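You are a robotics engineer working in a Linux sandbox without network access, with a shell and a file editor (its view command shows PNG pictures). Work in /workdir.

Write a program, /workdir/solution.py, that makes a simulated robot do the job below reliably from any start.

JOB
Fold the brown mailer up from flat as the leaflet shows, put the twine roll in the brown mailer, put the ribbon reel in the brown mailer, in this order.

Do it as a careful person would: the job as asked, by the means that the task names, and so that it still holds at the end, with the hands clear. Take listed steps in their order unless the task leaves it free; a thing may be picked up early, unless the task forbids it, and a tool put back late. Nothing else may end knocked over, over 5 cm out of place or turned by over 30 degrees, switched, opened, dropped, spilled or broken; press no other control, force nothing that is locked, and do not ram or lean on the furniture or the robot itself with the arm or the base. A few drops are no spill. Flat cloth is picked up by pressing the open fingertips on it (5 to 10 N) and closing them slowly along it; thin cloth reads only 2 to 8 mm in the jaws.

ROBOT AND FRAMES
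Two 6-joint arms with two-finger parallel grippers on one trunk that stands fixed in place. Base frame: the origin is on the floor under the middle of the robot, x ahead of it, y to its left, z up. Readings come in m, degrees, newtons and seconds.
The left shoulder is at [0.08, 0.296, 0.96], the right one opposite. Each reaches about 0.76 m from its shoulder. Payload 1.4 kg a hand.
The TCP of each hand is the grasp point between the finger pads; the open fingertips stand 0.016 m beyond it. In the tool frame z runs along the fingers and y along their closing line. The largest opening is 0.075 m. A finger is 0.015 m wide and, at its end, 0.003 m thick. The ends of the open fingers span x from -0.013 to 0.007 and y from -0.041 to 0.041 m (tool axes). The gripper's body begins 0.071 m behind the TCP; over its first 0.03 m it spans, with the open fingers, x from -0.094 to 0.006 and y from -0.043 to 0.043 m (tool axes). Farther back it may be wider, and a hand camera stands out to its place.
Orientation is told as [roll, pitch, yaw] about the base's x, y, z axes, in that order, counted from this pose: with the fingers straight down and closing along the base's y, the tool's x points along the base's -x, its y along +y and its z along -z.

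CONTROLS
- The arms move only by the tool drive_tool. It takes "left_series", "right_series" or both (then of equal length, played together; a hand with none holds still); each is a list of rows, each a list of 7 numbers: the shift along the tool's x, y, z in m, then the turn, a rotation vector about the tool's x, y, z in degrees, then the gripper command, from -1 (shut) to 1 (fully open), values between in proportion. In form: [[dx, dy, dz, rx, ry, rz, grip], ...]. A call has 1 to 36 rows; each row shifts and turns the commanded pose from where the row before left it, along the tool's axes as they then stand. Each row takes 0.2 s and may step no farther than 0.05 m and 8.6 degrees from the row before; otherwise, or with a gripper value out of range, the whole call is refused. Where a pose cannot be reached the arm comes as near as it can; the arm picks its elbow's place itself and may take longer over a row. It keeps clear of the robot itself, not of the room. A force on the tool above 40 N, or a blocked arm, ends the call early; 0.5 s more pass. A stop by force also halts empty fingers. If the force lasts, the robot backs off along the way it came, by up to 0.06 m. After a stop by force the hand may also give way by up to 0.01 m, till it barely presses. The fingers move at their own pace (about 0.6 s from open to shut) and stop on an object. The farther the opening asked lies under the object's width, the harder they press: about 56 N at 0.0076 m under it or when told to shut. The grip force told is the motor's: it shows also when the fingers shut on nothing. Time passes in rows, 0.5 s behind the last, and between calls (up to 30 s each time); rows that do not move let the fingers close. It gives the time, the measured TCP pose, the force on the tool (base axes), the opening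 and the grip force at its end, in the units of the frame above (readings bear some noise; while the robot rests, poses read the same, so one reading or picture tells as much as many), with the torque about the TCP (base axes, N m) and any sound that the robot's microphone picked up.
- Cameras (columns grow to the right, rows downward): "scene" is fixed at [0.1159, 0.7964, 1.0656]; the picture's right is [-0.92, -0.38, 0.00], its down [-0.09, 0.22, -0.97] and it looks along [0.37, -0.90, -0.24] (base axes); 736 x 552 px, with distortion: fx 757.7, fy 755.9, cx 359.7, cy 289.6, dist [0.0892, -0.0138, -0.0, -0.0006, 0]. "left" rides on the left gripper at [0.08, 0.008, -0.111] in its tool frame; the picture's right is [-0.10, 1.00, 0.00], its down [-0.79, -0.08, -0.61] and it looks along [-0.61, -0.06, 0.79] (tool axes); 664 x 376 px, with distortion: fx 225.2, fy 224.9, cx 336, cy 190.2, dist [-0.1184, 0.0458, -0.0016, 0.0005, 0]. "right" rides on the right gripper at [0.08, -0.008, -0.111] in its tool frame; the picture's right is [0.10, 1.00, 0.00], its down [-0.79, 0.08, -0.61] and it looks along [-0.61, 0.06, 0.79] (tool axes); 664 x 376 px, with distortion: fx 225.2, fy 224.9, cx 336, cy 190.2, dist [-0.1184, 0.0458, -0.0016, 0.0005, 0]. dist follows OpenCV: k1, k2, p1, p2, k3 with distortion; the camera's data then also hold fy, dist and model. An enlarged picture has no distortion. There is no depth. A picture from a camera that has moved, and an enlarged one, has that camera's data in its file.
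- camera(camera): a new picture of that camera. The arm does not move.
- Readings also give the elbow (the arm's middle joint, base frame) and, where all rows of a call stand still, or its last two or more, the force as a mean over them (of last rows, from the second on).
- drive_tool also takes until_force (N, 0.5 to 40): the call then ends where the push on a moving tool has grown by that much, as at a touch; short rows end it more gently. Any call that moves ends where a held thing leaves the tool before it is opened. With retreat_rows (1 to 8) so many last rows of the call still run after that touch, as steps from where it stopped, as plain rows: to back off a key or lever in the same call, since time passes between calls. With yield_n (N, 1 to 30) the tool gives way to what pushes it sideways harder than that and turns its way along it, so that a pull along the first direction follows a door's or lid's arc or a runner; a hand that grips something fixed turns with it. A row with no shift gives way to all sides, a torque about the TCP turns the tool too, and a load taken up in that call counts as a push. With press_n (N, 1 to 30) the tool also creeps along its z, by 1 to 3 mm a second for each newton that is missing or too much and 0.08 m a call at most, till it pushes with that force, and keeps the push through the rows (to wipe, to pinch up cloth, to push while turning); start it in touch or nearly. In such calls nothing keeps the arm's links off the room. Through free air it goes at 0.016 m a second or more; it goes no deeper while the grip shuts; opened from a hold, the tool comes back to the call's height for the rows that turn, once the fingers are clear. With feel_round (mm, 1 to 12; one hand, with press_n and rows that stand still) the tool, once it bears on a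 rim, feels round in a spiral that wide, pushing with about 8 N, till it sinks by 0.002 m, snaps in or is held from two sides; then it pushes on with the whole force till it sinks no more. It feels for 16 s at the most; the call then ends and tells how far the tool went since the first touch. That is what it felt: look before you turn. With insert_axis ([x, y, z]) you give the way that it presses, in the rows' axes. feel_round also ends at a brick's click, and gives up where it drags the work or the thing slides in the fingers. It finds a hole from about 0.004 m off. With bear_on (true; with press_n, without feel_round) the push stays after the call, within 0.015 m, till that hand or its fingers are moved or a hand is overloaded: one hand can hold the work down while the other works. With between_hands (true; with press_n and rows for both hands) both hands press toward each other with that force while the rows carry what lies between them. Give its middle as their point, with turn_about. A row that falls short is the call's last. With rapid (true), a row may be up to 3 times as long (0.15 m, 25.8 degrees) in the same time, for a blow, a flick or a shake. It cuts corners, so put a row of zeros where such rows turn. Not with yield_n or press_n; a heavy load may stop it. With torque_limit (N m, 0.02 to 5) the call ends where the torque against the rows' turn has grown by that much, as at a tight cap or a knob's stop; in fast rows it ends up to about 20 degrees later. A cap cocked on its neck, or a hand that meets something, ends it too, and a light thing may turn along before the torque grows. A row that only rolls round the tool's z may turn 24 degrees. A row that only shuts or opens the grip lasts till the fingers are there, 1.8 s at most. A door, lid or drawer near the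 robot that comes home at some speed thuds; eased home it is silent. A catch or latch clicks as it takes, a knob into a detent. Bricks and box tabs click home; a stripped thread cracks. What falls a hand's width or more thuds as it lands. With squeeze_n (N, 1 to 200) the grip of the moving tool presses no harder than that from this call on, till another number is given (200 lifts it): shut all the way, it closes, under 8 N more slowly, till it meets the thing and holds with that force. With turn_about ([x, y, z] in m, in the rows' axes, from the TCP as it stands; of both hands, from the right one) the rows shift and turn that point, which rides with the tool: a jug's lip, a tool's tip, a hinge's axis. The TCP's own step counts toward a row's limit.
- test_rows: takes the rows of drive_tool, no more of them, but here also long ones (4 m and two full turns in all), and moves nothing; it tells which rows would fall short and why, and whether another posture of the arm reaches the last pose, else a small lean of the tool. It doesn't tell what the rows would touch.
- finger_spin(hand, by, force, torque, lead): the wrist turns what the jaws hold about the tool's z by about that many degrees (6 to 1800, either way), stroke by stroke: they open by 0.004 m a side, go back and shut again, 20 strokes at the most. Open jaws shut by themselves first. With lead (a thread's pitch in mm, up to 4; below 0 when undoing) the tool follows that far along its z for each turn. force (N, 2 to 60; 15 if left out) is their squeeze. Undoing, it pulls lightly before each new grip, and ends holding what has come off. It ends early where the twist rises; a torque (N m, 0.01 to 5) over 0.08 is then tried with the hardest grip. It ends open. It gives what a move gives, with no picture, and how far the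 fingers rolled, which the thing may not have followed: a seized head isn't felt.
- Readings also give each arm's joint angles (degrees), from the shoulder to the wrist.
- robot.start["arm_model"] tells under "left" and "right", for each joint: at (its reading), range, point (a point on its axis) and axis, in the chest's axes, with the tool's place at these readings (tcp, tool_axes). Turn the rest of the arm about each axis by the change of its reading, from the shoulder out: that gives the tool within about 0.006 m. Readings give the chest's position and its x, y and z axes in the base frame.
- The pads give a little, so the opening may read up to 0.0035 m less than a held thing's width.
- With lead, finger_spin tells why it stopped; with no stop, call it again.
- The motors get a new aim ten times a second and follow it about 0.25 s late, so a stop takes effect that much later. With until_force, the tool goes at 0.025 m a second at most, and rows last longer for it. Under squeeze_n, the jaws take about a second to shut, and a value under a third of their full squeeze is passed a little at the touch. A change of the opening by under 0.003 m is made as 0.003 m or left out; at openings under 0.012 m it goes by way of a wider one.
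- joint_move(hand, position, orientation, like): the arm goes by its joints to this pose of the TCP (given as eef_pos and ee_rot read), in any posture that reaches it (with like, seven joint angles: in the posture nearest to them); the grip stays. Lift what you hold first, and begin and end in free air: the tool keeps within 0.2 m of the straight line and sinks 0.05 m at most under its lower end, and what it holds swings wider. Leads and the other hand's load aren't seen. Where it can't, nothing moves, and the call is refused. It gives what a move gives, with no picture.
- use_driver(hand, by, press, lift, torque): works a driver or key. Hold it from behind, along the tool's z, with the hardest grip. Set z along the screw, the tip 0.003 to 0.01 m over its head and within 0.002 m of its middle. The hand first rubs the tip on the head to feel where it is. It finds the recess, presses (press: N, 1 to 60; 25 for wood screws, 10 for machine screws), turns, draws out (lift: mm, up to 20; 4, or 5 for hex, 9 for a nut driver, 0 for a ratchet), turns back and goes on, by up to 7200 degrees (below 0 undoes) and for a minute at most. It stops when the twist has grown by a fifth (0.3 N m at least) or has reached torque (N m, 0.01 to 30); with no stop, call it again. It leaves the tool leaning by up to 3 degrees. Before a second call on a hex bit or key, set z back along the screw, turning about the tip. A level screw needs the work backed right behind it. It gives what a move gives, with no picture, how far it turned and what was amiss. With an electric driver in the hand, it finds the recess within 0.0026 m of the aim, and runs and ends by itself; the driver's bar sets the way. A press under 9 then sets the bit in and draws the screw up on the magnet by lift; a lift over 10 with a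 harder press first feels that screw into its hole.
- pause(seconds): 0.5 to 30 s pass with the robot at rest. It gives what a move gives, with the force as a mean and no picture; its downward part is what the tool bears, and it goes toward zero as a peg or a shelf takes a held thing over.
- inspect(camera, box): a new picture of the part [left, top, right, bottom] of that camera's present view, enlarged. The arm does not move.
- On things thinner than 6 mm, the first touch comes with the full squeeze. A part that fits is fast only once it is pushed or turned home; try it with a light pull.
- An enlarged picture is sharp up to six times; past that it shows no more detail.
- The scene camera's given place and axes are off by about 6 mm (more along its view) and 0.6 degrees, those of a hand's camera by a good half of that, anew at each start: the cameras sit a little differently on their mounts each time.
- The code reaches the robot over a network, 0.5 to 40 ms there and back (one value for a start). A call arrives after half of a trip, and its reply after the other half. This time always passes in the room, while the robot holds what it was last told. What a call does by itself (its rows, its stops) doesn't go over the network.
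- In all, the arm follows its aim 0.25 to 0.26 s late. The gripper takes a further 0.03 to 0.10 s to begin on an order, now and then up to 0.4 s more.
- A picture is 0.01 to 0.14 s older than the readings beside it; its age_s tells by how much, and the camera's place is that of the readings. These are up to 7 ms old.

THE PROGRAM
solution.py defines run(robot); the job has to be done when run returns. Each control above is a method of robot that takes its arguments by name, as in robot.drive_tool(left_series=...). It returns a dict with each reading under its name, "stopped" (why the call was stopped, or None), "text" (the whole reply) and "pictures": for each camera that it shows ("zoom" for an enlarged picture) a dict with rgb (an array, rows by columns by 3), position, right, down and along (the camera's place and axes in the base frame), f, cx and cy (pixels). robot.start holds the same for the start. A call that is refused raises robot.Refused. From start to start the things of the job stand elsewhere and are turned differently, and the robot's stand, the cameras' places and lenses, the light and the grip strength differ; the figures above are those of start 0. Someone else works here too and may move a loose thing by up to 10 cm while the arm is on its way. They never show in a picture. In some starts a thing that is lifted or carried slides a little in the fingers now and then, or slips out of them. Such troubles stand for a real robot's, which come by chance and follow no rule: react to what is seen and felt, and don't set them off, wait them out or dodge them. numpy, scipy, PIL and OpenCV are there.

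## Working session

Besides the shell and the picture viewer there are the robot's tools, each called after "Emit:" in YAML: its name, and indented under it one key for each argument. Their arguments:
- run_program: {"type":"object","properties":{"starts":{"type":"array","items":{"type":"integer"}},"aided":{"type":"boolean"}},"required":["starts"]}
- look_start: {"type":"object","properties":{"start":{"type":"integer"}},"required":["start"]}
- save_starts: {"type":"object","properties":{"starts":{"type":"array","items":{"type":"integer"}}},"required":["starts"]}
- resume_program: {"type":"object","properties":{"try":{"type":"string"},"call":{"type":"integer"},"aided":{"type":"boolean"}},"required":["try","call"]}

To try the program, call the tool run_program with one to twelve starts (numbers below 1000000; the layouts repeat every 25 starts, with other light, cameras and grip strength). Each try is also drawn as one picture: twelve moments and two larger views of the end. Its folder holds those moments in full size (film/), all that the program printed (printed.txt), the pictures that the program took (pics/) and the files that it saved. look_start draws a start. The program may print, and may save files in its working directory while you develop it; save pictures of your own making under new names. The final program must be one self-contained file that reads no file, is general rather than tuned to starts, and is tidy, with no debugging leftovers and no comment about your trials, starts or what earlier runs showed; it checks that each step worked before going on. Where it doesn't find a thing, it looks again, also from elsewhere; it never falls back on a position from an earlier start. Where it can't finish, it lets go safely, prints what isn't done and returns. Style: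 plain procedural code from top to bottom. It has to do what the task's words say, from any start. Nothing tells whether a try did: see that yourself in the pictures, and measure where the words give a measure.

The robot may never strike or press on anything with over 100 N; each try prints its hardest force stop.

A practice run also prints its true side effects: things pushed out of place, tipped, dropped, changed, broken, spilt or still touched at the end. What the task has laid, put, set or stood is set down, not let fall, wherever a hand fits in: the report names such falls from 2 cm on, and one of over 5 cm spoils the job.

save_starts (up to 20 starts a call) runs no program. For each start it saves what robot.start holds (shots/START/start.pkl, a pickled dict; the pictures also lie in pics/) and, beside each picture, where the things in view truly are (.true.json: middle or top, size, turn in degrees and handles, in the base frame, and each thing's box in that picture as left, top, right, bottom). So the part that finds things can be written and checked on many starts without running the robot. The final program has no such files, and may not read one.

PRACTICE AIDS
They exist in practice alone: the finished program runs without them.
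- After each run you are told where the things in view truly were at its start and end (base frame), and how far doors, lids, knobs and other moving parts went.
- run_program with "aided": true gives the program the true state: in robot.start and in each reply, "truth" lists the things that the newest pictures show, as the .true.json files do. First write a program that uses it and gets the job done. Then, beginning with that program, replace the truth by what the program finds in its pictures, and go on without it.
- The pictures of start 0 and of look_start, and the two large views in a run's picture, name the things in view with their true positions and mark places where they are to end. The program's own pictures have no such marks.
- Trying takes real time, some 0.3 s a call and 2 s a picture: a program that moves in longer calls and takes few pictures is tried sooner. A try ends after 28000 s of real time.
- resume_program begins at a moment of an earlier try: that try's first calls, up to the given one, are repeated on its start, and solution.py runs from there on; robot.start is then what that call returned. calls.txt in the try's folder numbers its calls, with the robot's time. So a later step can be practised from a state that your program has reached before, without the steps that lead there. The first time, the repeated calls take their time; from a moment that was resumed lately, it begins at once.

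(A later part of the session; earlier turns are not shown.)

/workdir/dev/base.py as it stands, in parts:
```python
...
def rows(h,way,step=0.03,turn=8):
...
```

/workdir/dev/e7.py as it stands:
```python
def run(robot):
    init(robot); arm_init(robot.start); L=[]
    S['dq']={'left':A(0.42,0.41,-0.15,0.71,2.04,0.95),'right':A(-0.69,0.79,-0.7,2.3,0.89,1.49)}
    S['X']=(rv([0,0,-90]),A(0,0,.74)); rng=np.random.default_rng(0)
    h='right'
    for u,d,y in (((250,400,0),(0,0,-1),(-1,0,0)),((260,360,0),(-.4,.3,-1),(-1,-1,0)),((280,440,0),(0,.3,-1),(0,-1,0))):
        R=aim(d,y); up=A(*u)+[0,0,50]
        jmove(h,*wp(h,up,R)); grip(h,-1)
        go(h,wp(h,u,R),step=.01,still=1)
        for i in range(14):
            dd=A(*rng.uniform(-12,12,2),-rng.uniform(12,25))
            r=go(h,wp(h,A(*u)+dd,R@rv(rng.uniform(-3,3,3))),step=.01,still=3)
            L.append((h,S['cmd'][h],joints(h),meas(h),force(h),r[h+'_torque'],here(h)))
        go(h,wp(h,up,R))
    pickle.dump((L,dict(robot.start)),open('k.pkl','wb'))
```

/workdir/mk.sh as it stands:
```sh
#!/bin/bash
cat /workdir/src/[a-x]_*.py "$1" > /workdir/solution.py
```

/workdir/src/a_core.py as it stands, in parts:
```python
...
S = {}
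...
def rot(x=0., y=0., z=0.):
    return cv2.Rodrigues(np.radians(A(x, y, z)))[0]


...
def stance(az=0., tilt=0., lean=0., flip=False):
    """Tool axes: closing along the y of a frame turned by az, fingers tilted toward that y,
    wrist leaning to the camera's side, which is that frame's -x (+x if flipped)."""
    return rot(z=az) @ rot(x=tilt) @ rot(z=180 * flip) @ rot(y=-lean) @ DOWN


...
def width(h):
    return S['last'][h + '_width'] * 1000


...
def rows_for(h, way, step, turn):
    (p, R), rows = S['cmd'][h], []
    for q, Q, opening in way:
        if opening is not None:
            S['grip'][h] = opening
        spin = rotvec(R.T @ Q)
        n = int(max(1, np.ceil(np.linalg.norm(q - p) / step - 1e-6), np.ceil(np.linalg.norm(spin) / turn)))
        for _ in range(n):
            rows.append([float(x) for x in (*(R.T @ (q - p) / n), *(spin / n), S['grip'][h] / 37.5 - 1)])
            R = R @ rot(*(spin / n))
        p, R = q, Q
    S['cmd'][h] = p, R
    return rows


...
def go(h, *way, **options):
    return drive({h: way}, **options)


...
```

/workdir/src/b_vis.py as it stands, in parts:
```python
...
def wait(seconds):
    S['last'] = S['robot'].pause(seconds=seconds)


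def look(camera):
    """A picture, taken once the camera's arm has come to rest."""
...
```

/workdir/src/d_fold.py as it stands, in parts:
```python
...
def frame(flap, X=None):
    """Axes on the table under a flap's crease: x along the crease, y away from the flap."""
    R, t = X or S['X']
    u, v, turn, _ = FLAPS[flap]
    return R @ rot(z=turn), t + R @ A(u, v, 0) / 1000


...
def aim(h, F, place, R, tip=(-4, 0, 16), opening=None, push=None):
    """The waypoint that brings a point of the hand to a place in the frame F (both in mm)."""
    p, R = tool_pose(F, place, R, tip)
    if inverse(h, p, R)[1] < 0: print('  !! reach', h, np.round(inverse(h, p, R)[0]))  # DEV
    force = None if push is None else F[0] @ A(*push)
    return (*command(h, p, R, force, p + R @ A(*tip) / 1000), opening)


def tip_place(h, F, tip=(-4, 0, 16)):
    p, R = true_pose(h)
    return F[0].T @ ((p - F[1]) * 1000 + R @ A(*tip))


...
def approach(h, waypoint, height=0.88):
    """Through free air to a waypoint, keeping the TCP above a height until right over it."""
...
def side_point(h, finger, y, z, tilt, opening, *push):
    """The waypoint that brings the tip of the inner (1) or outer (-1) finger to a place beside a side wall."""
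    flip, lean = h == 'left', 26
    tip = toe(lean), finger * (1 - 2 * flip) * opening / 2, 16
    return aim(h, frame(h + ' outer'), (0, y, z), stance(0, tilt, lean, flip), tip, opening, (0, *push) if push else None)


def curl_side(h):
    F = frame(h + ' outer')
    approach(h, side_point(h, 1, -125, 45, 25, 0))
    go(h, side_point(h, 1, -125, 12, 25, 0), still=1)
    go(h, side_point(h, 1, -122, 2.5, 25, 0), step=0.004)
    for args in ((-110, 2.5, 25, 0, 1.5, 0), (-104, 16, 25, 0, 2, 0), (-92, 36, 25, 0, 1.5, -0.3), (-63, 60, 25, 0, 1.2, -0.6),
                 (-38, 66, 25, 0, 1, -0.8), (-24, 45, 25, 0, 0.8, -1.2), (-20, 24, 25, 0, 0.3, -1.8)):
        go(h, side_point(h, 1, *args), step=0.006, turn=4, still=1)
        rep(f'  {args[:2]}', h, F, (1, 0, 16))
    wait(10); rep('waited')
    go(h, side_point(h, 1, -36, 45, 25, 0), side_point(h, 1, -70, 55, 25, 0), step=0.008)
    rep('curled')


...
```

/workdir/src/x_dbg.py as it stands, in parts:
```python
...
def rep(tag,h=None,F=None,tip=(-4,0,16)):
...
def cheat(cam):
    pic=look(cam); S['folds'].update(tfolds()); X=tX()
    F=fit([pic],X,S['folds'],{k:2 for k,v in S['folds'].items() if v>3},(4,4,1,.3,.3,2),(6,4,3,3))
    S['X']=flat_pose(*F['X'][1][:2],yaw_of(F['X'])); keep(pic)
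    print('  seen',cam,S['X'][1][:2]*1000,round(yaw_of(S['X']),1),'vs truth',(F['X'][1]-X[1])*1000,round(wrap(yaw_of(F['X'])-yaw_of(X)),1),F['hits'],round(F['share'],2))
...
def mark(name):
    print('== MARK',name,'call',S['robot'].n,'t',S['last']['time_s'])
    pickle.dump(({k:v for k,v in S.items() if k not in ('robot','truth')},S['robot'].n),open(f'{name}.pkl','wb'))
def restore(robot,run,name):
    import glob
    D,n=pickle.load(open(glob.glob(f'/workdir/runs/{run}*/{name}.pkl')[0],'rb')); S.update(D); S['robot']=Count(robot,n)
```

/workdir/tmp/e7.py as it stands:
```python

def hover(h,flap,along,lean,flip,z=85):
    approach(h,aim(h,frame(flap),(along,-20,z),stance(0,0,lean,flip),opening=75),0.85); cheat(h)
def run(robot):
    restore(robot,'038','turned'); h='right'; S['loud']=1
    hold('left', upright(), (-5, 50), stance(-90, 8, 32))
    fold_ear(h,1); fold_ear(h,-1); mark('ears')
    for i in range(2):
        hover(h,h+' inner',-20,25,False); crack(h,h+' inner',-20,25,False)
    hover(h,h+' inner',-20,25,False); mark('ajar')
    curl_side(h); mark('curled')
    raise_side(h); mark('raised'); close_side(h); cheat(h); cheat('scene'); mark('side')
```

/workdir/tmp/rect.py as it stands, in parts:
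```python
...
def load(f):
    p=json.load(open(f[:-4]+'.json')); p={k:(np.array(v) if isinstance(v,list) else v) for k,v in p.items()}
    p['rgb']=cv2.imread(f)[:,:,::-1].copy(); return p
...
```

Emit:
resume_program:
  try: "038_start9"
  call: 255
  aided: true

```text
start 9: the program ran to its end; ended at 617 s after 102 calls; force stops 0; side effects: box is still touched; picture: runs/044_start9/film.png
truly, at the start (base frame, m): brown mailer middle [0.409, 0.026, 0.741], turned -8.0 degrees; twine roll middle [0.496, 0.342, 0.759], turned -33.0 degrees; brown mailer inside top [0.409, 0.03, 0.743], turned -8.0 degrees; ribbon reel middle [0.649, -0.199, 0.75], turned -120.0 degrees; brown mailer left back ear middle [0.313, 0.117, 0.741], turned to 0.0 degrees (shut 90.0, open 0.0); brown mailer left lid wing middle [0.335, 0.193, 0.741], turned to 0.0 degrees (shut 90.0, open 0.0); brown mailer left outer wall middle [0.295, 0.042, 0.741], turned to -0.0 degrees (shut 90.0, open 0.0); brown mailer left wall top middle [0.265, 0.047, 0.741], turned to -0.0 degrees (shut 90.0, open 0.0); brown mailer left inner wall middle [0.237, 0.051, 0.741], turned to -0.0 degrees (shut 90.0, open 0.0); brown mailer back wall middle [0.42, 0.104, 0.741], turned to -0.0 degrees (shut 90.0, open 0.0); brown mailer lid middle [0.43, 0.179, 0.741], turned to -0.0 degrees (shut 90.0, open 0.0); brown mailer left front ear middle [0.292, -0.034, 0.741], turned to -0.0 degrees (shut 90.0, open 0.0); brown mailer tuck flap middle [0.441, 0.251, 0.741], turned to -0.0 degrees (shut 90.0, open 0.0); brown mailer front wall middle [0.398, -0.051, 0.741], turned to 0.0 degrees (shut 90.0, open 0.0); brown mailer right lid wing middle [0.526, 0.167, 0.741], turned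 to 0.0 degrees (shut 90.0, open 0.0); brown mailer right back ear middle [0.526, 0.087, 0.741], turned to 0.0 degrees (shut 90.0, open 0.0)
truly, at the end (base frame, m): brown mailer middle [0.43, 0.005, 0.741], turned -88.0 degrees; twine roll middle [0.345, 0.403, 0.759], turned -33.0 degrees; brown mailer inside top [0.434, 0.005, 0.743], turned -88.0 degrees; ribbon reel middle [0.649, -0.199, 0.75], turned -120.0 degrees; brown mailer left outer wall middle [0.425, 0.12, 0.742], turned to 0.2 degrees (shut 90.0, open 0.0); brown mailer left front ear middle [0.37, 0.11, 0.766], turned to -1.0 degrees (shut 90.0, open 0.0); brown mailer right front ear middle [0.4, -0.084, 0.77], turned to 82.7 degrees (shut 90.0, open 0.0); brown mailer left back ear middle [0.486, 0.115, 0.765], turned to -0.5 degrees (shut 90.0, open 0.0); brown mailer front wall middle [0.375, 0.003, 0.767], turned to 81.6 degrees (shut 90.0, open 0.0); brown mailer left wall top middle [0.424, 0.15, 0.742], turned to -0.1 degrees (shut 90.0, open 0.0); brown mailer right back ear middle [0.473, -0.083, 0.773], turned to 77.0 degrees (shut 90.0, open 0.0); brown mailer back wall middle [0.491, 0.008, 0.767], turned to 69.9 degrees (shut 90.0, open 0.0); brown mailer right inner wall middle [0.436, -0.145, 0.768], turned to 84.5 degrees (shut 90.0, open 0.0); brown mailer right lid wing middle [0.524, -0.087, 0.838], turned to 0.4 degrees (shut 90.0, open 0.0); brown mailer right outer wall middle [0.435, -0.11, 0.742], turned to 1.0 degrees (shut 90.0, open 0.0); brown mailer left inner wall middle [0.423, 0.179, 0.742], turned to -0.1 degrees (shut 90.0, open 0.0)
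truly, parts that move: brown mailer left back ear turns from 90 (shut) to 0 (open) degrees: 0 at the start, -0.6 to 0 on the way, -0.5 at the end; brown mailer left lid wing turns from 90 (shut) to 0 (open) degrees: 0 at the start, 0 to 0.6 on the way, 0.5 at the end; brown mailer left outer wall turns from 90 (shut) to 0 (open) degrees: -0 at the start, -0 to 0.2 on the way, 0.2 at the end; brown mailer left wall top turns from 90 (shut) to 0 (open) degrees: -0 at the start, -0.1 to -0 on the way, -0.1 at the end; brown mailer left inner wall turns from 90 (shut) to 0 (open) degrees: -0 at the start, -0.1 to -0 on the way, -0.1 at the end; brown mailer back wall turns from 90 (shut) to 0 (open) degrees: -0 at the start, -0 to 87.2 on the way, 69.9 at the end; brown mailer lid turns from 90 (shut) to 0 (open) degrees: -0 at the start, -3.5 to 0.9 on the way, -3.4 at the end; brown mailer left front ear turns from 90 (shut) to 0 (open) degrees: -0 at the start, -1.2 to -0 on the way, -1 at the end
f[-5,0,2]
  ear 60 | F90 rfe64 |   r:[-26,-104,24] f[-2,-2,1]
  ear 90 | F81 rfe96 |   r:[-18,-87,25] f[-3,-3,2]
  ear 110 | F76 rfe122 |   r:[-21,-71,26] f[-1,-1,2]
  ear 125 | F74 rfe139 |   r:[-27,-63,25] f[2,-1,-1]
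  held |  |   r:[-27,-63,25] f[1,-1,-1]
ear done | rfe83 |   r:[-33,-165,51] f[-1,1,-1]
== MARK ears call 285 t 489.1
  seen right [418.67  -5.45] -89.0 vs truth [-1.98 -3.6  -1.43] 0.8 213 0.95
press |  | M[-4,2,-1] y-1 t0  r:[-32,18,-1] f[-1,4,19]
top 52.8 47.2 | ri34 |   r:[-28,8,0] f[0,-4,21]
cracked | ri9 |  
  seen right [419.35  -6.61] -89.3 vs truth [-1.31 -4.77 -1.21] 0.5 215 0.96
press |  | M[-5,1,-1] y-0 t0  r:[-32,17,-2] f[0,5,19]
top 49.0 47.3 | rfe84 ri43 |   r:[-27,8,1] f[-2,-5,19]
cracked | rfe83 ri16 |  
  seen right [419.42  -6.59] -89.3 vs truth [-1.23 -4.75 -1.26] 0.5 217 0.96
== MARK ajar call 314 t 532.6
  (-110, 2.5) |  | M[-5,1,-1] y-1 t0  r:[0,-110,3] f[-1,-3,0]
  (-104, 16) | rt3 ri22 |   r:[0,-107,13] f[0,-2,-1]
  (-92, 36) | ro4 rt8 ri33 |   r:[0,-96,33] f[-5,-4,1]
  (-63, 60) | ro11 rt14 ri54 |   r:[1,-68,56] f[-1,-2,-2]
  (-38, 66) | ro17 ri77 |   r:[1,-45,61] f[0,-2,-1]
  (-24, 45) | ro10 ri112 |   r:[0,-29,44] f[1,-3,2]
  (-20, 24) | ro-0 rt10 ri142 | M[-5,2,-1] y-1 t0  r:[0,-23,23] f[0,-2,3]
waited |  |  
curled | ro3 rt2 ri85 |  
== MARK curled call 328 t 563.9
  (-58, 3) |  |   r:[-1,-61,3] f[0,-4,1]
  (-50, 15) | ro8 |   r:[0,-59,10] f[1,-6,-2]
  (-36, 30) | ro6 rt5 ri125 |   r:[3,-38,30] f[2,-1,-1]
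  (-20, 42) | ri128 |   r:[1,-18,45] f[1,-1,-2]
  (-3, 46) | ro3 rt1 ri85 |   r:[-5,1,46] f[2,0,-1]
waited |  |   r:[-5,1,46] f[0,0,-2]
raised | ro0 rt-3 ri50 |   r:[0,-61,30] f[-2,0,1]
== MARK raised call 337 t 593.2
  (-36, 29) w52 | ri59 |   r:[2,-37,33] f[3,0,0]
  (-21, 34) w52 | ri73 |   r:[0,-19,38] f[-2,-1,3]
  (-5, 34) w52 | rt-0 ri85 |   r:[-2,-1,36] f[0,1,-1]
  (-5, 35) w43 |  |   r:[-5,-2,32] f[2,0,-1]
  (-5, 36) w34 |  |   r:[-5,-2,33] f[-1,0,0]
  (-4, 36) w25 |  |   r:[-5,-3,32] f[-2,-2,0]
  (-3, 30) w19 |  |   r:[-5,-2,27] f[-1,-1,0]
  (-2, 27) w13 | rfe85 |   r:[-5,-1,24] f[0,1,1]
  squeezed 2.2 |  |   r:[0,3,23] f[-1,-1,1]
== MARK squeezed call 350 t 609.1
  down 2.5 | F87 |   r:[-1,4,12] f[4,1,8]
  eased 2.5 | rfe87 |   r:[3,3,15] f[-1,1,0]
  open | F82 rfe83 |   r:[4,3,23] f[0,0,-1]
  up |  |   r:[3,1,89] f[-1,0,-2]
  seen right [421.73  -4.14] -89.3 vs truth [ 0.07 -2.27 -0.44] 0.5 199 0.92
  seen scene [422.04  -1.79] -89.2 vs truth [0.39 0.08 0.13] 0.6 249 1.0
== MARK side call 357 t 616.7
```

```bash
cd /workdir; cat runs/044_start9/printed.txt
```

```text
hold | F82 B70 |   l:[-11,57,2] f[-2,1,23]
  start |  |   r:[88,-121,25] f[-6,-2,5]
  ear 0 | B85 rbe17 |   r:[60,-122,29] f[0,0,-4]
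  ear 30 | B87 rbe40 |   r:[40,-117,27] f[3,0,-1]
  ear 60 | rbe69 |   r:[25,-106,23] f[1,-1,1]
  ear 90 | B77 rbe101 |   r:[16,-85,23] f[0,-2,-2]
  ear 110 | B76 rbe117 |   r:[19,-72,26] f[-1,-2,1]
  ear 125 | B70 rbe130 |   r:[27,-64,30] f[-2,-2,2]
  held |  |   r:[27,-63,30] f[-1,-1,0]
ear done | rbe77 |   r:[26,-165,51] f[-2,2,-6]
  start |  |   r:[-89,-120,25] f[0,-2,3]
  ear 0 | F89 rfe15 |   r:[-56,-120,26] f[-6,0,2]
  ear 30 | F94 rfe30 |   r:[-41,-116,25] f[-5,0,2]
  ear 60 | F90 rfe64 |   r:[-26,-104,24] f[-2,-2,1]
  ear 90 | F81 rfe96 |   r:[-18,-87,25] f[-3,-3,2]
  ear 110 | F76 rfe122 |   r:[-21,-71,26] f[-1,-1,2]
  ear 125 | F74 rfe139 |   r:[-27,-63,25] f[2,-1,-1]
  held |  |   r:[-27,-63,25] f[1,-1,-1]
ear done | rfe83 |   r:[-33,-165,51] f[-1,1,-1]
== MARK ears call 285 t 489.1
  seen right [418.67  -5.45] -89.0 vs truth [-1.98 -3.6  -1.43] 0.8 213 0.95
press |  | M[-4,2,-1] y-1 t0  r:[-32,18,-1] f[-1,4,19]
top 52.8 47.2 | ri34 |   r:[-28,8,0] f[0,-4,21]
cracked | ri9 |  
  seen right [419.35  -6.61] -89.3 vs truth [-1.31 -4.77 -1.21] 0.5 215 0.96
press |  | M[-5,1,-1] y-0 t0  r:[-32,17,-2] f[0,5,19]
top 49.0 47.3 | rfe84 ri43 |   r:[-27,8,1] f[-2,-5,19]
cracked | rfe83 ri16 |  
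  seen right [419.42  -6.59] -89.3 vs truth [-1.23 -4.75 -1.26] 0.5 217 0.96
== MARK ajar call 314 t 532.6
  (-110, 2.5) |  | M[-5,1,-1] y-1 t0  r:[0,-110,3] f[-1,-3,0]
  (-104, 16) | rt3 ri22 |   r:[0,-107,13] f[0,-2,-1]
  (-92, 36) | ro4 rt8 ri33 |   r:[0,-96,33] f[-5,-4,1]
  (-63, 60) | ro11 rt14 ri54 |   r:[1,-68,56] f[-1,-2,-2]
  (-38, 66) | ro17 ri77 |   r:[1,-45,61] f[0,-2,-1]
  (-24, 45) | ro10 ri112 |   r:[0,-29,44] f[1,-3,2]
  (-20, 24) | ro-0 rt10 ri142 | M[-5,2,-1] y-1 t0  r:[0,-23,23] f[0,-2,3]
waited |  |  
curled | ro3 rt2 ri85 |  
== MARK curled call 328 t 563.9
  (-58, 3) |  |   r:[-1,-61,3] f[0,-4,1]
  (-50, 15) | ro8 |   r:[0,-59,10] f[1,-6,-2]
  (-36, 30) | ro6 rt5 ri125 |   r:[3,-38,30] f[2,-1,-1]
  (-20, 42) | ri128 |   r:[1,-18,45] f[1,-1,-2]
  (-3, 46) | ro3 rt1 ri85 |   r:[-5,1,46] f[2,0,-1]
waited |  |   r:[-5,1,46] f[0,0,-2]
raised | ro0 rt-3 ri50 |   r:[0,-61,30] f[-2,0,1]
== MARK raised call 337 t 593.2
  (-36, 29) w52 | ri59 |   r:[2,-37,33] f[3,0,0]
  (-21, 34) w52 | ri73 |   r:[0,-19,38] f[-2,-1,3]
  (-5, 34) w52 | rt-0 ri85 |   r:[-2,-1,36] f[0,1,-1]
  (-5, 35) w43 |  |   r:[-5,-2,32] f[2,0,-1]
  (-5, 36) w34 |  |   r:[-5,-2,33] f[-1,0,0]
  (-4, 36) w25 |  |   r:[-5,-3,32] f[-2,-2,0]
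  (-3, 30) w19 |  |   r:[-5,-2,27] f[-1,-1,0]
  (-2, 27) w13 | rfe85 |   r:[-5,-1,24] f[0,1,1]
  squeezed 2.2 |  |   r:[0,3,23] f[-1,-1,1]
== MARK squeezed call 350 t 609.1
  down 2.5 | F87 |   r:[-1,4,12] f[4,1,8]
  eased 2.5 | rfe87 |   r:[3,3,15] f[-1,1,0]
  open | F82 rfe83 |   r:[4,3,23] f[0,0,-1]
  up |  |   r:[3,1,89] f[-1,0,-2]
  seen right [421.73  -4.14] -89.3 vs truth [ 0.07 -2.27 -0.44] 0.5 199 0.92
  seen scene [422.04  -1.79] -89.2 vs truth [0.39 0.08 0.13] 0.6 249 1.0
== MARK side call 357 t 616.7
```

```bash
cd /workdir && ls -ld --time-style=full-iso runs/* | awk '{print $7,$9}' | cut -c1-8,19-60 | tail -45 | tr '\n' ';'; echo; ls -l --time-style=full-iso runs/044_start9 runs/044_start9/pics | awk '{print $7,$9}'; python3 - <<'E'
import pickle
D,n=pickle.load(open('runs/044_start9/side.pkl','rb'))
print(D['last'].keys()); print(D['last'].get('pictures',{}).keys())
D,n=pickle.load(open('runs/044_start9/raised.pkl','rb'))
print(D['last'].get('pictures',{}).keys()); print(D['last']['text'][:1500])
E
```

```text
04:44:49 runs/007_start3;04:51:43 runs/008_start1;05:04:17 runs/009_start10;05:04:16 runs/009_start22;05:12:49 runs/010_start10;05:18:53 runs/011_start10;05:25:28 runs/012_start10;05:28:36 runs/013_start10;05:34:16 runs/014_start10;05:45:56 runs/015_start10;05:52:15 runs/016_start22;05:54:03 runs/017_start22;05:55:51 runs/018_start22;05:58:12 runs/019_start22;06:01:51 runs/020_start22;06:03:28 runs/021_start22;06:07:31 runs/022_start22;06:10:57 runs/023_start17;06:11:11 runs/023_start22;06:15:02 runs/024_start22;06:19:14 runs/025_start22;06:31:28 runs/026_start22;06:50:10 runs/027_start2;06:50:26 runs/027_start24;06:50:31 runs/027_start9;06:58:07 runs/028_start11;06:57:53 runs/028_start17;06:57:34 runs/028_start9;07:03:03 runs/029_start9;07:05:47 runs/030_start9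;07:13:55 runs/031_start9;07:23:54 runs/032_start3;07:23:57 runs/032_start9;07:34:27 runs/033_start9;07:36:58 runs/034_start9;07:38:46 runs/035_start9;07:52:20 runs/036_start9;08:01:33 runs/037_start9;08:22:04 runs/038_start9;08:42:41 runs/039_start9;08:53:00 runs/040_start9;08:57:38 runs/041_start9;09:06:23 runs/042_start9;09:13:54 runs/043_start9;09:27:15 runs/044_start9;
 
 
09:23:06.736076097 ajar.pkl
00:00:00.000000000 calls.txt
09:24:24.124457601 curled.pkl
09:21:08.320387060 ears.pkl
09:27:15.310755136 film
00:00:00.000000000 film.png
09:26:36.989961926 pics
09:26:37.118756851 printed.txt
09:25:34.708259251 raised.pkl
09:26:37.121173542 side.pkl
09:16:37.941700767 solution.py
09:26:17.670572482 squeezed.pkl
09:21:22.266770991 v015.pkl
09:22:16.206643471 v016.pkl
09:23:06.732217265 v017.pkl
09:26:35.798478016 v018.pkl
09:26:37.118486371 v019.pkl
 
 
 
00:00:00.000000000 299_scene.json
00:00:00.000000000 299_scene.png
00:00:00.000000000 336_right.json
00:00:00.000000000 336_right.png
00:00:00.000000000 349_right.json
00:00:00.000000000 349_right.png
00:00:00.000000000 362_right.json
00:00:00.000000000 362_right.png
00:00:00.000000000 397_scene.json
00:00:00.000000000 397_scene.png
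00:00:00.000000000 399_right.json
00:00:00.000000000 399_right.png
00:00:00.000000000 406_right.json
00:00:00.000000000 406_right.png
00:00:00.000000000 407_scene.json
00:00:00.000000000 407_scene.png
dict_keys(['stopped', 'text', 'time_s', 'left_eef_pos', 'left_ee_rot', 'left_ft_force', 'left_mean force', 'left_torque', 'left_width', 'left_grip_force', 'left_joint angles', 'left_elbow', 'right_eef_pos', 'right_ee_rot', 'right_ft_force', 'right_mean force', 'right_torque', 'right_width', 'right_grip_force', 'right_joint angles', 'right_elbow', 'chest position', 'chest axes', 'truth', 'pictures'])
dict_keys([])
dict_keys([])
time_s: 593.2
left_eef_pos: [0.4113, 0.0745, 0.7552]
left_ee_rot: [5.1, -31.3, -87.5]
left_ft_force: [-1.4, 1.3, 21.3]
left_torque: [-0.05, -0.12, 0.01]
left_width: 0.0
left_grip_force: 35.7
left_joint angles: [28.0, 36.8, 0.0, 113.5, 7.9, 66.4, -53.5]
left_elbow: [0.217, 0.2159, 1.171]
right_eef_pos: [0.4256, -0.156, 0.788]
right_ee_rot: [59.7, -23.6, -17.0]
right_ft_force: [-1.7, -0.3, 1.1]
right_torque: [-0.03, 0.0, -0.02]
right_width: 0.0
right_grip_force: 0.0
right_joint angles: [0.8, 37.8, 0.0, 133.6, -36.1, 40.5, 25.6]
right_elbow: [0.2419, -0.297, 1.1678]
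right joints allow a turn about the tool's z of: [90.0, -150.0]
chest position: [-0.0003, 0.0002, 0.9601]
chest axes: [[1.0, 0.0, 0.0004], [0.0, 1.0, 0.0], [-0.0004, 0.0, 1.0]]
```

```bash
cd /workdir
python3 - <<'E'
s=open('src/a_core.py').read()
s=s.replace("""        if opening is not None:
            S['grip'][h] = opening
        spin""","""        spin""")
s=s.replace("""        for _ in range(n):
            rows.append([float(x) for x in (*(R.T @ (q - p) / n), *(spin / n), S['grip'][h] / 37.5 - 1)])
            R = R @ rot(*(spin / n))
        p, R = q, Q
""","""        for grip in np.linspace(S['grip'][h], S['grip'][h] if opening is None else opening, n + 1)[1:]:
            rows.append([float(x) for x in (*(R.T @ (q - p) / n), *(spin / n), grip / 37.5 - 1)])
            R = R @ rot(*(spin / n))
        p, R, S['grip'][h] = q, Q, grip
""")
open('src/a_core.py','w').write(s)
s=open('src/d_fold.py').read()
i=s.index('def curl_side(h):')
s=s[:i]+'''def side_way(h, finger, points, **options):
    for args in points:
        go(h, side_point(h, finger, *args), step=0.006, turn=4)
        rep(f'  {args[:2]} w{width(h):.0f}', h, frame(h + ' outer'), (1, finger * (1 - 2 * (h == 'left')) * width(h) / 2, 16))  # DEV


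def curl_side(h):
    approach(h, side_point(h, 1, -125, 45, 25, 0))
    go(h, side_point(h, 1, -125, 12, 25, 0))
    go(h, side_point(h, 1, -122, 2.5, 25, 0), step=0.004)
    side_way(h, 1, ((-110, 2.5, 25, 0, 1.5, 0), (-104, 16, 25, 0, 2, 0), (-92, 38, 25, 0, 1.5, -0.3), (-68, 64, 25, 0, 1.2, -0.5),
                    (-54, 74, 25, 0, 1.2, -0.5), (-42, 80, 25, 0, 1.2, -0.5), (-26, 64, 25, 0, 1, -1), (-22, 45, 25, 0, 0.6, -1.2), (-22, 32, 25, 0, 0.3, -1.4)))
    wait(3); rep('waited')
    go(h, side_point(h, 1, -40, 55, 25, 0), side_point(h, 1, -75, 70, 25, 0), step=0.012)
    rep('curled')


def close_side(h):
    F, flip = frame(h + ' outer'), h == 'left'
    go(h, side_point(h, -1, -85, 60, 50, 75), side_point(h, -1, -80, 12, 50, 75), still=1)
    go(h, side_point(h, -1, -75, 3, 50, 75), step=0.004)
    side_way(h, -1, ((-52, 3, 50, 75, 1, 0), (-46, 15, 50, 75, 1, 1), (-36, 27, 50, 75, 1.2, 1), (-25, 35, 50, 75, 1.5, 0.7), (-15, 36, 50, 65, 1.5, 0.3),
                     (-5, 34, 50, 52, 1.5, 0)))
    mark('raised')
    side_way(h, -1, ((-5, 35, 35, 43, 1.3, -0.5), (-5, 36, 19, 34, 1, -1.3),
                 (-4, 36, 0, 25, 0.7, -1.8), (-3, 30, 0, 18, 0.5, -2), (-2, 27, 0, 12, 0.5, -2)))
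    look('scene'); look(h)
    R = stance(0, 0, 26, flip)
    go(h, aim(h, F, (0, 3.5, 25), R, (1, 0, 16), 0, (0, 0, -2)), still=4, squeeze_n=15); rep(f'  squeezed {width(h):.1f}', h, F)
    mark('squeezed')
    go(h, aim(h, F, (0, 3.5, 21), R, (1, 0, 16), 0, (0, 0, -15)), still=2, step=0.008); rep(f'  down {width(h):.1f}', h, F)
    go(h, aim(h, F, (0, 3.5, 21), R, (1, 0, 16), 0, (0, 0, -3)), still=1); rep(f'  eased {width(h):.1f}', h, F)
    go(h, aim(h, F, (0, 3.5, 24), R, (1, 0, 16), 30), still=2); rep(f'  open', h, F)
    go(h, aim(h, F, (0, 3.5, 90), R, (1, 0, 16), 30), step=0.015); rep(f'  up', h, F)
'''
open('src/d_fold.py','w').write(s)
open('tmp/e7.py','w').write('''
def run(robot):
    restore(robot,'044','ajar'); h='right'; S['loud']=1
    curl_side(h); mark('curled')
    close_side(h); cheat(h); cheat('scene'); mark('side')
''')
E
./mk.sh tmp/e7.py
```

```text
(no output)
```

Emit:
resume_program:
  try: "044_start9"
  call: 314
  aided: true

```text
start 9: the program ran to its end; ended at 587 s after 41 calls; force stops 0; side effects: box is still touched; box right inner is still touched; picture: runs/045_start9/film.png
truly, at the start (base frame, m): brown mailer middle [0.409, 0.026, 0.741], turned -8.0 degrees; twine roll middle [0.496, 0.342, 0.759], turned -33.0 degrees; brown mailer inside top [0.409, 0.03, 0.743], turned -8.0 degrees; ribbon reel middle [0.649, -0.199, 0.75], turned -120.0 degrees; brown mailer left back ear middle [0.313, 0.117, 0.741], turned to 0.0 degrees (shut 90.0, open 0.0); brown mailer left lid wing middle [0.335, 0.193, 0.741], turned to 0.0 degrees (shut 90.0, open 0.0); brown mailer left outer wall middle [0.295, 0.042, 0.741], turned to -0.0 degrees (shut 90.0, open 0.0); brown mailer left wall top middle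 [0.265, 0.047, 0.741], turned to -0.0 degrees (shut 90.0, open 0.0); brown mailer left inner wall middle [0.237, 0.051, 0.741], turned to -0.0 degrees (shut 90.0, open 0.0); brown mailer back wall middle [0.42, 0.104, 0.741], turned to -0.0 degrees (shut 90.0, open 0.0); brown mailer lid middle [0.43, 0.179, 0.741], turned to -0.0 degrees (shut 90.0, open 0.0); brown mailer left front ear middle [0.292, -0.034, 0.741], turned to -0.0 degrees (shut 90.0, open 0.0); brown mailer tuck flap middle [0.441, 0.251, 0.741], turned to -0.0 degrees (shut 90.0, open 0.0); brown mailer front wall middle [0.398, -0.051, 0.741], turned to 0.0 degrees (shut 90.0, open 0.0); brown mailer right lid wing middle [0.526, 0.167, 0.741], turned to 0.0 degrees (shut 90.0, open 0.0); brown mailer right back ear middle [0.526, 0.087, 0.741], turned to 0.0 degrees (shut 90.0, open 0.0)
truly, at the end (base frame, m): brown mailer middle [0.424, 0.005, 0.741], turned -90.0 degrees; twine roll middle [0.345, 0.403, 0.759], turned -33.0 degrees; brown mailer inside top [0.428, 0.005, 0.743], turned -90.0 degrees; ribbon reel middle [0.649, -0.199, 0.75], turned -120.0 degrees; brown mailer right inner wall middle [0.424, -0.106, 0.806], turned to 79.3 degrees (shut 90.0, open 0.0); brown mailer left outer wall middle [0.424, 0.12, 0.742], turned to 0.7 degrees (shut 90.0, open 0.0); brown mailer right wall top middle [0.424, -0.121, 0.784], turned to 1.7 degrees (shut 90.0, open 0.0); brown mailer left front ear middle [0.365, 0.112, 0.766], turned to -1.0 degrees (shut 90.0, open 0.0); brown mailer right front ear middle [0.387, -0.083, 0.772], turned to 82.7 degrees (shut 90.0, open 0.0); brown mailer right back ear middle [0.464, -0.085, 0.773], turned to 77.1 degrees (shut 90.0, open 0.0); brown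 mailer right outer wall middle [0.424, -0.101, 0.762], turned to 48.8 degrees (shut 90.0, open 0.0); brown mailer left back ear middle [0.485, 0.112, 0.765], turned to -0.4 degrees (shut 90.0, open 0.0); brown mailer front wall middle [0.365, 0.005, 0.767], turned to 74.3 degrees (shut 90.0, open 0.0); brown mailer left wall top middle [0.424, 0.149, 0.742], turned to 1.1 degrees (shut 90.0, open 0.0); brown mailer right lid wing middle [0.516, -0.092, 0.837], turned to 0.5 degrees (shut 90.0, open 0.0); brown mailer back wall middle [0.485, 0.005, 0.766], turned to 68.4 degrees (shut 90.0, open 0.0)
truly, parts that move: brown mailer left back ear turns from 90 (shut) to 0 (open) degrees: 0 at the start, -0.6 to 0 on the way, -0.4 at the end; brown mailer left lid wing turns from 90 (shut) to 0 (open) degrees: 0 at the start, 0 to 0.6 on the way, 0.5 at the end; brown mailer left outer wall turns from 90 (shut) to 0 (open) degrees: -0 at the start, -0 to 0.7 on the way, 0.7 at the end; brown mailer left wall top turns from 90 (shut) to 0 (open) degrees: -0 at the start, -0.1 to 1.1 on the way, 1.1 at the end; brown mailer left inner wall turns from 90 (shut) to 0 (open) degrees: -0 at the start, -0 to -0 on the way, -0 at the end; brown mailer back wall turns from 90 (shut) to 0 (open) degrees: -0 at the start, -0 to 87.2 on the way, 68.4 at the end; brown mailer lid turns from 90 (shut) to 0 (open) degrees: -0 at the start, -3.5 to 0.6 on the way, -3.4 at the end; brown mailer left front ear turns from 90 (shut) to 0 (open) degrees: -0 at the start, -1.2 to -0 on the way, -1 at the end
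 | ro5 rt8 ri33 |   r:[-1,-95,35] f[4,-1,-4]
  (-68, 64) w0 | ro15 rt14 ri43 |   r:[0,-72,59] f[1,-2,-1]
  (-54, 74) w0 | ro24 ri47 |   r:[0,-59,70] f[6,-2,-3]
  (-42, 80) w0 | ro31 ri53 |   r:[0,-46,76] f[1,-2,-2]
  (-26, 64) w0 | ro27 ri84 | M[-5,2,-1] y-1 t0  r:[0,-29,65] f[0,-1,2]
  (-22, 45) w0 | ro16 rt12 ri114 |   r:[0,-24,46] f[1,-2,4]
  (-22, 32) w0 | ro5 ri131 |   r:[0,-25,32] f[0,-1,0]
waited | rt10 |  
curled | ro12 rt1 ri75 |  
== MARK curled call 330 t 557.1
  (-52, 3) w75 |  |   r:[-2,-50,4] f[0,-1,2]
  (-46, 15) w75 | ro21 |   r:[-2,-45,14] f[-3,-2,2]
  (-36, 27) w75 | ro31 |   r:[-1,-39,23] f[1,-3,-3]
  (-25, 35) w75 | ro41 |   r:[-1,-30,29] f[0,-2,-2]
  (-15, 36) w67 | ro54 |   r:[-1,-22,33] f[1,-4,3]
  (-5, 34) w55 | ro45 rt-5 ri103 |   r:[-1,-21,25] f[-9,-8,4]
== MARK raised call 338 t 567.9
  (-5, 35) w54 | ro53 rt-1 ri107 |   r:[0,-17,26] f[-1,-4,0]
  (-5, 36) w53 | ro63 rt3 |   r:[0,-15,30] f[-1,-2,1]
  (-4, 36) w54 | rfe85 rbe112 ro78 |   r:[0,-8,33] f[-4,-4,0]
  (-3, 30) w53 |  |   r:[1,-9,33] f[-1,0,3]
  (-2, 27) w53 |  |   r:[2,-10,32] f[0,2,7]
  squeezed 53.3 |  |   r:[7,17,36] f[-1,1,6]
== MARK squeezed call 347 t 576.6
  down 52.1 | ro80 rt2 ri109 |   r:[2,19,24] f[-1,3,13]
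  eased 52.1 | rbe114 |   r:[6,18,28] f[3,5,3]
  open |  | M[-5,2,0] y-1 t0  r:[6,18,28] f[-1,1,-1]
CUT stopped in row 5 (right hand): the held thing left the tool; the comma []
time_s: 584.7
left_eef_pos: [0.4169, 0.0659, 0.7628]
left_ee_rot: [6.0, -34.0, -88.6]
left_ft_force: [2.0, -1.3, -0.7]
left_torque: [-0.17, -0.09, -0.04]
left_width: 0.0
left_grip_force: 36.2
left_joint angles: [27.8, 36.3, 0.0, 113.2, 6.8, 64.3, -53.4]
left_elbow: [0.2161, 0.2182, 1.1732]
right_eef_pos: [0.4218, -0.068, 0.8496]
right_ee_rot: [1.7, -30.2, 6.2]
right_ft_force: [-1.1, 0.1, -1.6]
right_torque: [0.06, -0.12, 0.0]
right_width: 0.036
right_grip_force: 0.4
right_joint angles: [35.0, 24.7, 0.0, 107.2, 20.3, 102.5, 25.2]
right_elbow: [0.167, -0.2249, 1.2001]
right joints allow a turn about the tool's z of: [90.0, -150.0]
chest position: [0.0, 0.0002, 0.9601]
chest axes: [[1.0, 0.0, 0.0], [0.0, 1.0, 0.0], [0.0, 0.0, 1.0]]
stopped in row 5 (right hand): the held thing left the tool; the commanded pose is now the measured one
  up | B68 rfe83 rbe77 ro49 ri79 | M[-5,-4,-1] y-3 t0  r:[2,3,86] f[1,0,0]
  seen right [415.85  -4.22] -91.9 vs truth [ 0.19 -2.54 -0.07] -0.1 165 0.94
  seen scene [416.11  -1.39] -91.6 vs truth [0.45 0.3  0.12] 0.2 273 1.0
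== MARK side call 355 t 587.1
```

```bash
cd /workdir; head -c 1800 runs/045_start9/printed.txt
```

```text
  (-110, 2.5) w0 |  | M[-5,1,-1] y-1 t0  r:[-2,-110,2] f[-3,-3,-1]
  (-104, 16) w0 | rt3 ri22 |   r:[-2,-106,13] f[-1,-3,-1]
  (-92, 38) w0 | ro5 rt8 ri33 |   r:[-1,-95,35] f[4,-1,-4]
  (-68, 64) w0 | ro15 rt14 ri43 |   r:[0,-72,59] f[1,-2,-1]
  (-54, 74) w0 | ro24 ri47 |   r:[0,-59,70] f[6,-2,-3]
  (-42, 80) w0 | ro31 ri53 |   r:[0,-46,76] f[1,-2,-2]
  (-26, 64) w0 | ro27 ri84 | M[-5,2,-1] y-1 t0  r:[0,-29,65] f[0,-1,2]
  (-22, 45) w0 | ro16 rt12 ri114 |   r:[0,-24,46] f[1,-2,4]
  (-22, 32) w0 | ro5 ri131 |   r:[0,-25,32] f[0,-1,0]
waited | rt10 |  
curled | ro12 rt1 ri75 |  
== MARK curled call 330 t 557.1
  (-52, 3) w75 |  |   r:[-2,-50,4] f[0,-1,2]
  (-46, 15) w75 | ro21 |   r:[-2,-45,14] f[-3,-2,2]
  (-36, 27) w75 | ro31 |   r:[-1,-39,23] f[1,-3,-3]
  (-25, 35) w75 | ro41 |   r:[-1,-30,29] f[0,-2,-2]
  (-15, 36) w67 | ro54 |   r:[-1,-22,33] f[1,-4,3]
  (-5, 34) w55 | ro45 rt-5 ri103 |   r:[-1,-21,25] f[-9,-8,4]
== MARK raised call 338 t 567.9
  (-5, 35) w54 | ro53 rt-1 ri107 |   r:[0,-17,26] f[-1,-4,0]
  (-5, 36) w53 | ro63 rt3 |   r:[0,-15,30] f[-1,-2,1]
  (-4, 36) w54 | rfe85 rbe112 ro78 |   r:[0,-8,33] f[-4,-4,0]
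  (-3, 30) w53 |  |   r:[1,-9,33] f[-1,0,3]
  (-2, 27) w53 |  |   r:[2,-10,32] f[0,2,7]
  squeezed 53.3 |  |   r:[7,17,36] f[-1,1,6]
== MARK squeezed call 347 t 576.6
  down 52.1 | ro80 rt2 ri109 |   r:[2,19,24] f[-1,3,13]
  eased 52.1 | rbe114 |   r:[6,18,28] f[3,5,3]
  open |  | M[-5,2,0] y-1 t0  r:[6,18,28] f[-1,1,-1]
CUT stopped in row 5 (right hand): the held thing left the tool; the comma []
time_s: 584.7
left_eef_pos: [0.4169, 0.0659, 0.7628]
left_ee_rot: [6.0, -34.0, -88.6]
left_ft_force: [2.0, -1.3, -0.7]
left_torque: [-0.17, -0.09, -0.04]
left_width: 0.0
left_grip_force: 36.2
left_joint angles: [27.8, 36.3, 0.0, 113.2, 6.8, 64.3, -53.4]
left_e
```

```bash
cd /workdir && python3 - <<'E'
s=open('src/d_fold.py').read()
s=s.replace("(-22, 45, 25, 0, 0.6, -1.2), (-22, 32, 25, 0, 0.3, -1.4)))","(-22, 45, 25, 0, 0.6, -1.2), (-22, 24, 25, 0, 0.3, -1.4)))")
i=s.index("    side_way(h, -1, ((-52, 3, 50")
j=s.index("    look('scene'); look(h)")
s=s[:i]+'''    side_way(h, -1, ((-52, 3, 50, 75, 1, 0), (-46, 15, 50, 75, 1.2, 1.5), (-36, 28, 53, 75, 1.8, 1.5), (-22, 37, 58, 75, 2.3, 1)))
    extra = 0
    for z, tilt, opening, forward_push, down in ((39, 58, 75, 2.2, 0), (39, 58, 75, 2.2, 0), (39, 58, 75, 2.2, 0), (38, 56, 52, 2, 0), (37, 38, 44, 1.4, 0.5), (36, 19, 35, 0.9, 1.3),
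                                                 (36, 0, 25, 0.6, 1.8), (30, 0, 18, 0.5, 2), (27, 0, 12, 0.5, 2)):
        go(h, side_point(h, -1, -2.5, z, tilt, opening, forward_push + extra, -down), step=0.006, turn=4)
        tip = 1, -(1 - 2 * flip) * width(h) / 2, 16
        extra += np.clip(0.12 * (-2.5 - tip_place(h, F, tip)[1]), -0.6, 0.6)
        rep(f'  {z, tilt} w{width(h):.0f} x{extra:.1f}', h, F, tip)  # DEV
'''+s[j:]
open('src/d_fold.py','w').write(s)
E
sed -i "s/; S\['loud'\]=1//" tmp/e7.py; ./mk.sh tmp/e7.py
```

```text
(no output)
```

Emit:
resume_program:
  try: "044_start9"
  call: 314
  aided: true

```text
start 9: the program ran to its end; ended at 588 s after 43 calls; force stops 0; side effects: box is still touched; picture: runs/046_start9/film.png
truly, at the start (base frame, m): brown mailer middle [0.409, 0.026, 0.741], turned -8.0 degrees; twine roll middle [0.496, 0.342, 0.759], turned -33.0 degrees; brown mailer inside top [0.409, 0.03, 0.743], turned -8.0 degrees; ribbon reel middle [0.649, -0.199, 0.75], turned -120.0 degrees; brown mailer left back ear middle [0.313, 0.117, 0.741], turned to 0.0 degrees (shut 90.0, open 0.0); brown mailer left lid wing middle [0.335, 0.193, 0.741], turned to 0.0 degrees (shut 90.0, open 0.0); brown mailer left outer wall middle [0.295, 0.042, 0.741], turned to -0.0 degrees (shut 90.0, open 0.0); brown mailer left wall top middle [0.265, 0.047, 0.741], turned to -0.0 degrees (shut 90.0, open 0.0); brown mailer left inner wall middle [0.237, 0.051, 0.741], turned to -0.0 degrees (shut 90.0, open 0.0); brown mailer back wall middle [0.42, 0.104, 0.741], turned to -0.0 degrees (shut 90.0, open 0.0); brown mailer lid middle [0.43, 0.179, 0.741], turned to -0.0 degrees (shut 90.0, open 0.0); brown mailer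 left front ear middle [0.292, -0.034, 0.741], turned to -0.0 degrees (shut 90.0, open 0.0); brown mailer tuck flap middle [0.441, 0.251, 0.741], turned to -0.0 degrees (shut 90.0, open 0.0); brown mailer front wall middle [0.398, -0.051, 0.741], turned to 0.0 degrees (shut 90.0, open 0.0); brown mailer right lid wing middle [0.526, 0.167, 0.741], turned to 0.0 degrees (shut 90.0, open 0.0); brown mailer right back ear middle [0.526, 0.087, 0.741], turned to 0.0 degrees (shut 90.0, open 0.0)
truly, at the end (base frame, m): brown mailer middle [0.43, 0.005, 0.741], turned -88.0 degrees; twine roll middle [0.345, 0.403, 0.759], turned -33.0 degrees; brown mailer inside top [0.434, 0.006, 0.743], turned -88.0 degrees; ribbon reel middle [0.649, -0.199, 0.75], turned -120.0 degrees; brown mailer right inner wall middle [0.434, -0.098, 0.805], turned to 80.7 degrees (shut 90.0, open 0.0); brown mailer left outer wall middle [0.425, 0.12, 0.742], turned to 0.2 degrees (shut 90.0, open 0.0); brown mailer right wall top middle [0.435, -0.117, 0.786], turned to 11.0 degrees (shut 90.0, open 0.0); brown mailer left front ear middle [0.367, 0.11, 0.766], turned to -1.0 degrees (shut 90.0, open 0.0); brown mailer right front ear middle [0.397, -0.084, 0.772], turned to 82.7 degrees (shut 90.0, open 0.0); brown mailer left back ear middle [0.485, 0.115, 0.765], turned to -0.5 degrees (shut 90.0, open 0.0); brown mailer right outer wall middle [0.434, -0.099, 0.762], turned to 51.8 degrees (shut 90.0, open 0.0); brown mailer left wall top middle [0.424, 0.15, 0.742], turned to -0.1 degrees (shut 90.0, open 0.0); brown mailer front wall middle [0.371, 0.003, 0.767], turned to 74.4 degrees (shut 90.0, open 0.0); brown mailer right back ear middle [0.473, -0.083, 0.772], turned to 77.2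 degrees (shut 90.0, open 0.0); brown mailer back wall middle [0.49, 0.008, 0.767], turned to 70.9 degrees (shut 90.0, open 0.0); brown mailer right lid wing middle [0.522, -0.087, 0.838], turned to 0.5 degrees (shut 90.0, open 0.0)
truly, parts that move: brown mailer left back ear turns from 90 (shut) to 0 (open) degrees: 0 at the start, -0.5 to 0 on the way, -0.5 at the end; brown mailer left lid wing turns from 90 (shut) to 0 (open) degrees: 0 at the start, 0 to 0.5 on the way, 0.5 at the end; brown mailer left outer wall turns from 90 (shut) to 0 (open) degrees: -0 at the start, -0 to 0.2 on the way, 0.2 at the end; brown mailer left wall top turns from 90 (shut) to 0 (open) degrees: -0 at the start, -0.1 to -0 on the way, -0.1 at the end; brown mailer left inner wall turns from 90 (shut) to 0 (open) degrees: -0 at the start, -0 to -0 on the way, -0 at the end; brown mailer back wall turns from 90 (shut) to 0 (open) degrees: -0 at the start, -0 to 70.9 on the way, 70.9 at the end; brown mailer lid turns from 90 (shut) to 0 (open) degrees: -0 at the start, -3.4 to -0 on the way, -3.4 at the end; brown mailer left front ear turns from 90 (shut) to 0 (open) degrees: -0 at the start, -1.1 to -0 on the way, -1 at the end
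73,60] f[-8,-2,1]
  (-54, 74) w0 | ro24 ri47 |   r:[1,-59,70] f[0,-3,-2]
  (-42, 80) w0 | ro29 ri54 |   r:[1,-47,75] f[-5,-4,-1]
  (-26, 64) w0 | ro26 ri86 |   r:[1,-29,65] f[-1,-2,2]
  (-22, 45) w0 | ro13 rt12 ri114 | M[-5,2,-1] y-1 t0  r:[0,-27,45] f[1,-2,2]
  (-22, 24) w0 | ro2 rt10 ri140 |   r:[0,-23,25] f[1,-2,5]
waited |  |  
curled | ro11 rt2 ri80 |  
== MARK curled call 330 t 556.5
  (-52, 3) w75 |  |   r:[-3,-50,4] f[2,0,-3]
  (-46, 15) w75 | ro22 |   r:[-1,-44,15] f[1,-2,-4]
  (-36, 28) w75 | ro34 |   r:[-1,-37,26] f[1,-2,-1]
  (-22, 37) w75 | ro58 |   r:[0,-23,38] f[1,-4,2]
  (39, 58) w75 x0.2 | rfe87 rbe87 ro84 |   r:[0,-4,41] f[-1,-3,1]
  (39, 58) w75 x0.2 |  |   r:[1,-3,41] f[0,-2,2]
  (39, 58) w75 x0.3 |  |   r:[1,-3,41] f[1,-3,1]
  (38, 56) w58 x0.2 | ro87 |   r:[-1,-2,37] f[-3,-3,5]
  (37, 38) w43 x-0.1 | rfe89 rbe88 ri93 |   r:[-3,-1,35] f[-1,-1,-2]
  (36, 19) w34 x-0.2 | rt5 ri117 |   r:[-3,-1,36] f[-1,-2,1]
CUT stopped in row 5 (right hand): the held thing left the tool; the comma []
time_s: 574.2
left_eef_pos: [0.4214, 0.0663, 0.7635]
left_ee_rot: [7.4, -33.8, -89.1]
left_ft_force: [1.1, -1.1, -0.7]
left_torque: [-0.15, -0.12, 0.0]
left_width: 0.0
left_grip_force: 35.2
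left_joint angles: [27.8, 36.3, 0.0, 113.2, 5.9, 65.1, -53.4]
left_elbow: [0.2159, 0.2179, 1.173]
right_eef_pos: [0.4224, -0.0573, 0.8071]
right_ee_rot: [3.7, -30.5, 5.4]
right_ft_force: [0.6, 1.0, 0.0]
right_torque: [0.0, -0.01, -0.03]
right_width: 0.0246
right_grip_force: 3.8
right_joint angles: [35.7, 30.2, 0.0, 110.2, 10.9, 101.5, 26.3]
right_elbow: [0.1842, -0.2111, 1.1881]
right joints allow a turn about the tool's z of: [90.0, -150.0]
chest position: [0.0, 0.0002, 0.9601]
chest axes: [[1.0, 0.0, 0.0], [0.0, 1.0, 0.0], [0.0, 0.0, 1.0]]
stopped in row 5 (right hand): the held thing left the tool; the commanded pose is now the measured one
  (36, 0) w25 x-0.7 | rbe90 ro90 rt10 ri127 |   r:[-2,2,40] f[-1,-1,1]
  (30, 0) w22 x-1.1 | rt14 |   r:[-1,0,39] f[-3,0,8]
  (27, 0) w22 x-1.3 |  |   r:[-1,0,38] f[-2,1,10]
  squeezed 21.8 |  |   r:[3,11,40] f[-4,1,10]
== MARK squeezed call 350 t 580.7
  down 21.3 | rt26 ri121 |   r:[1,12,35] f[-4,-1,21]
  eased 21.3 | rt28 ri119 |   r:[4,10,37] f[-1,1,13]
  open | rt19 |   r:[7,12,39] f[-3,0,5]
  up | rfe83 rbe77 ro52 rt11 ri81 |   r:[1,5,87] f[1,1,-1]
  seen right [422.07  -4.25] -89.4 vs truth [ 0.41 -2.38 -0.04] 0.3 168 0.93
  seen scene [422.12  -1.29] -89.1 vs truth [0.47 0.59 0.01] 0.7 270 1.0
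== MARK side call 357 t 588.3
```

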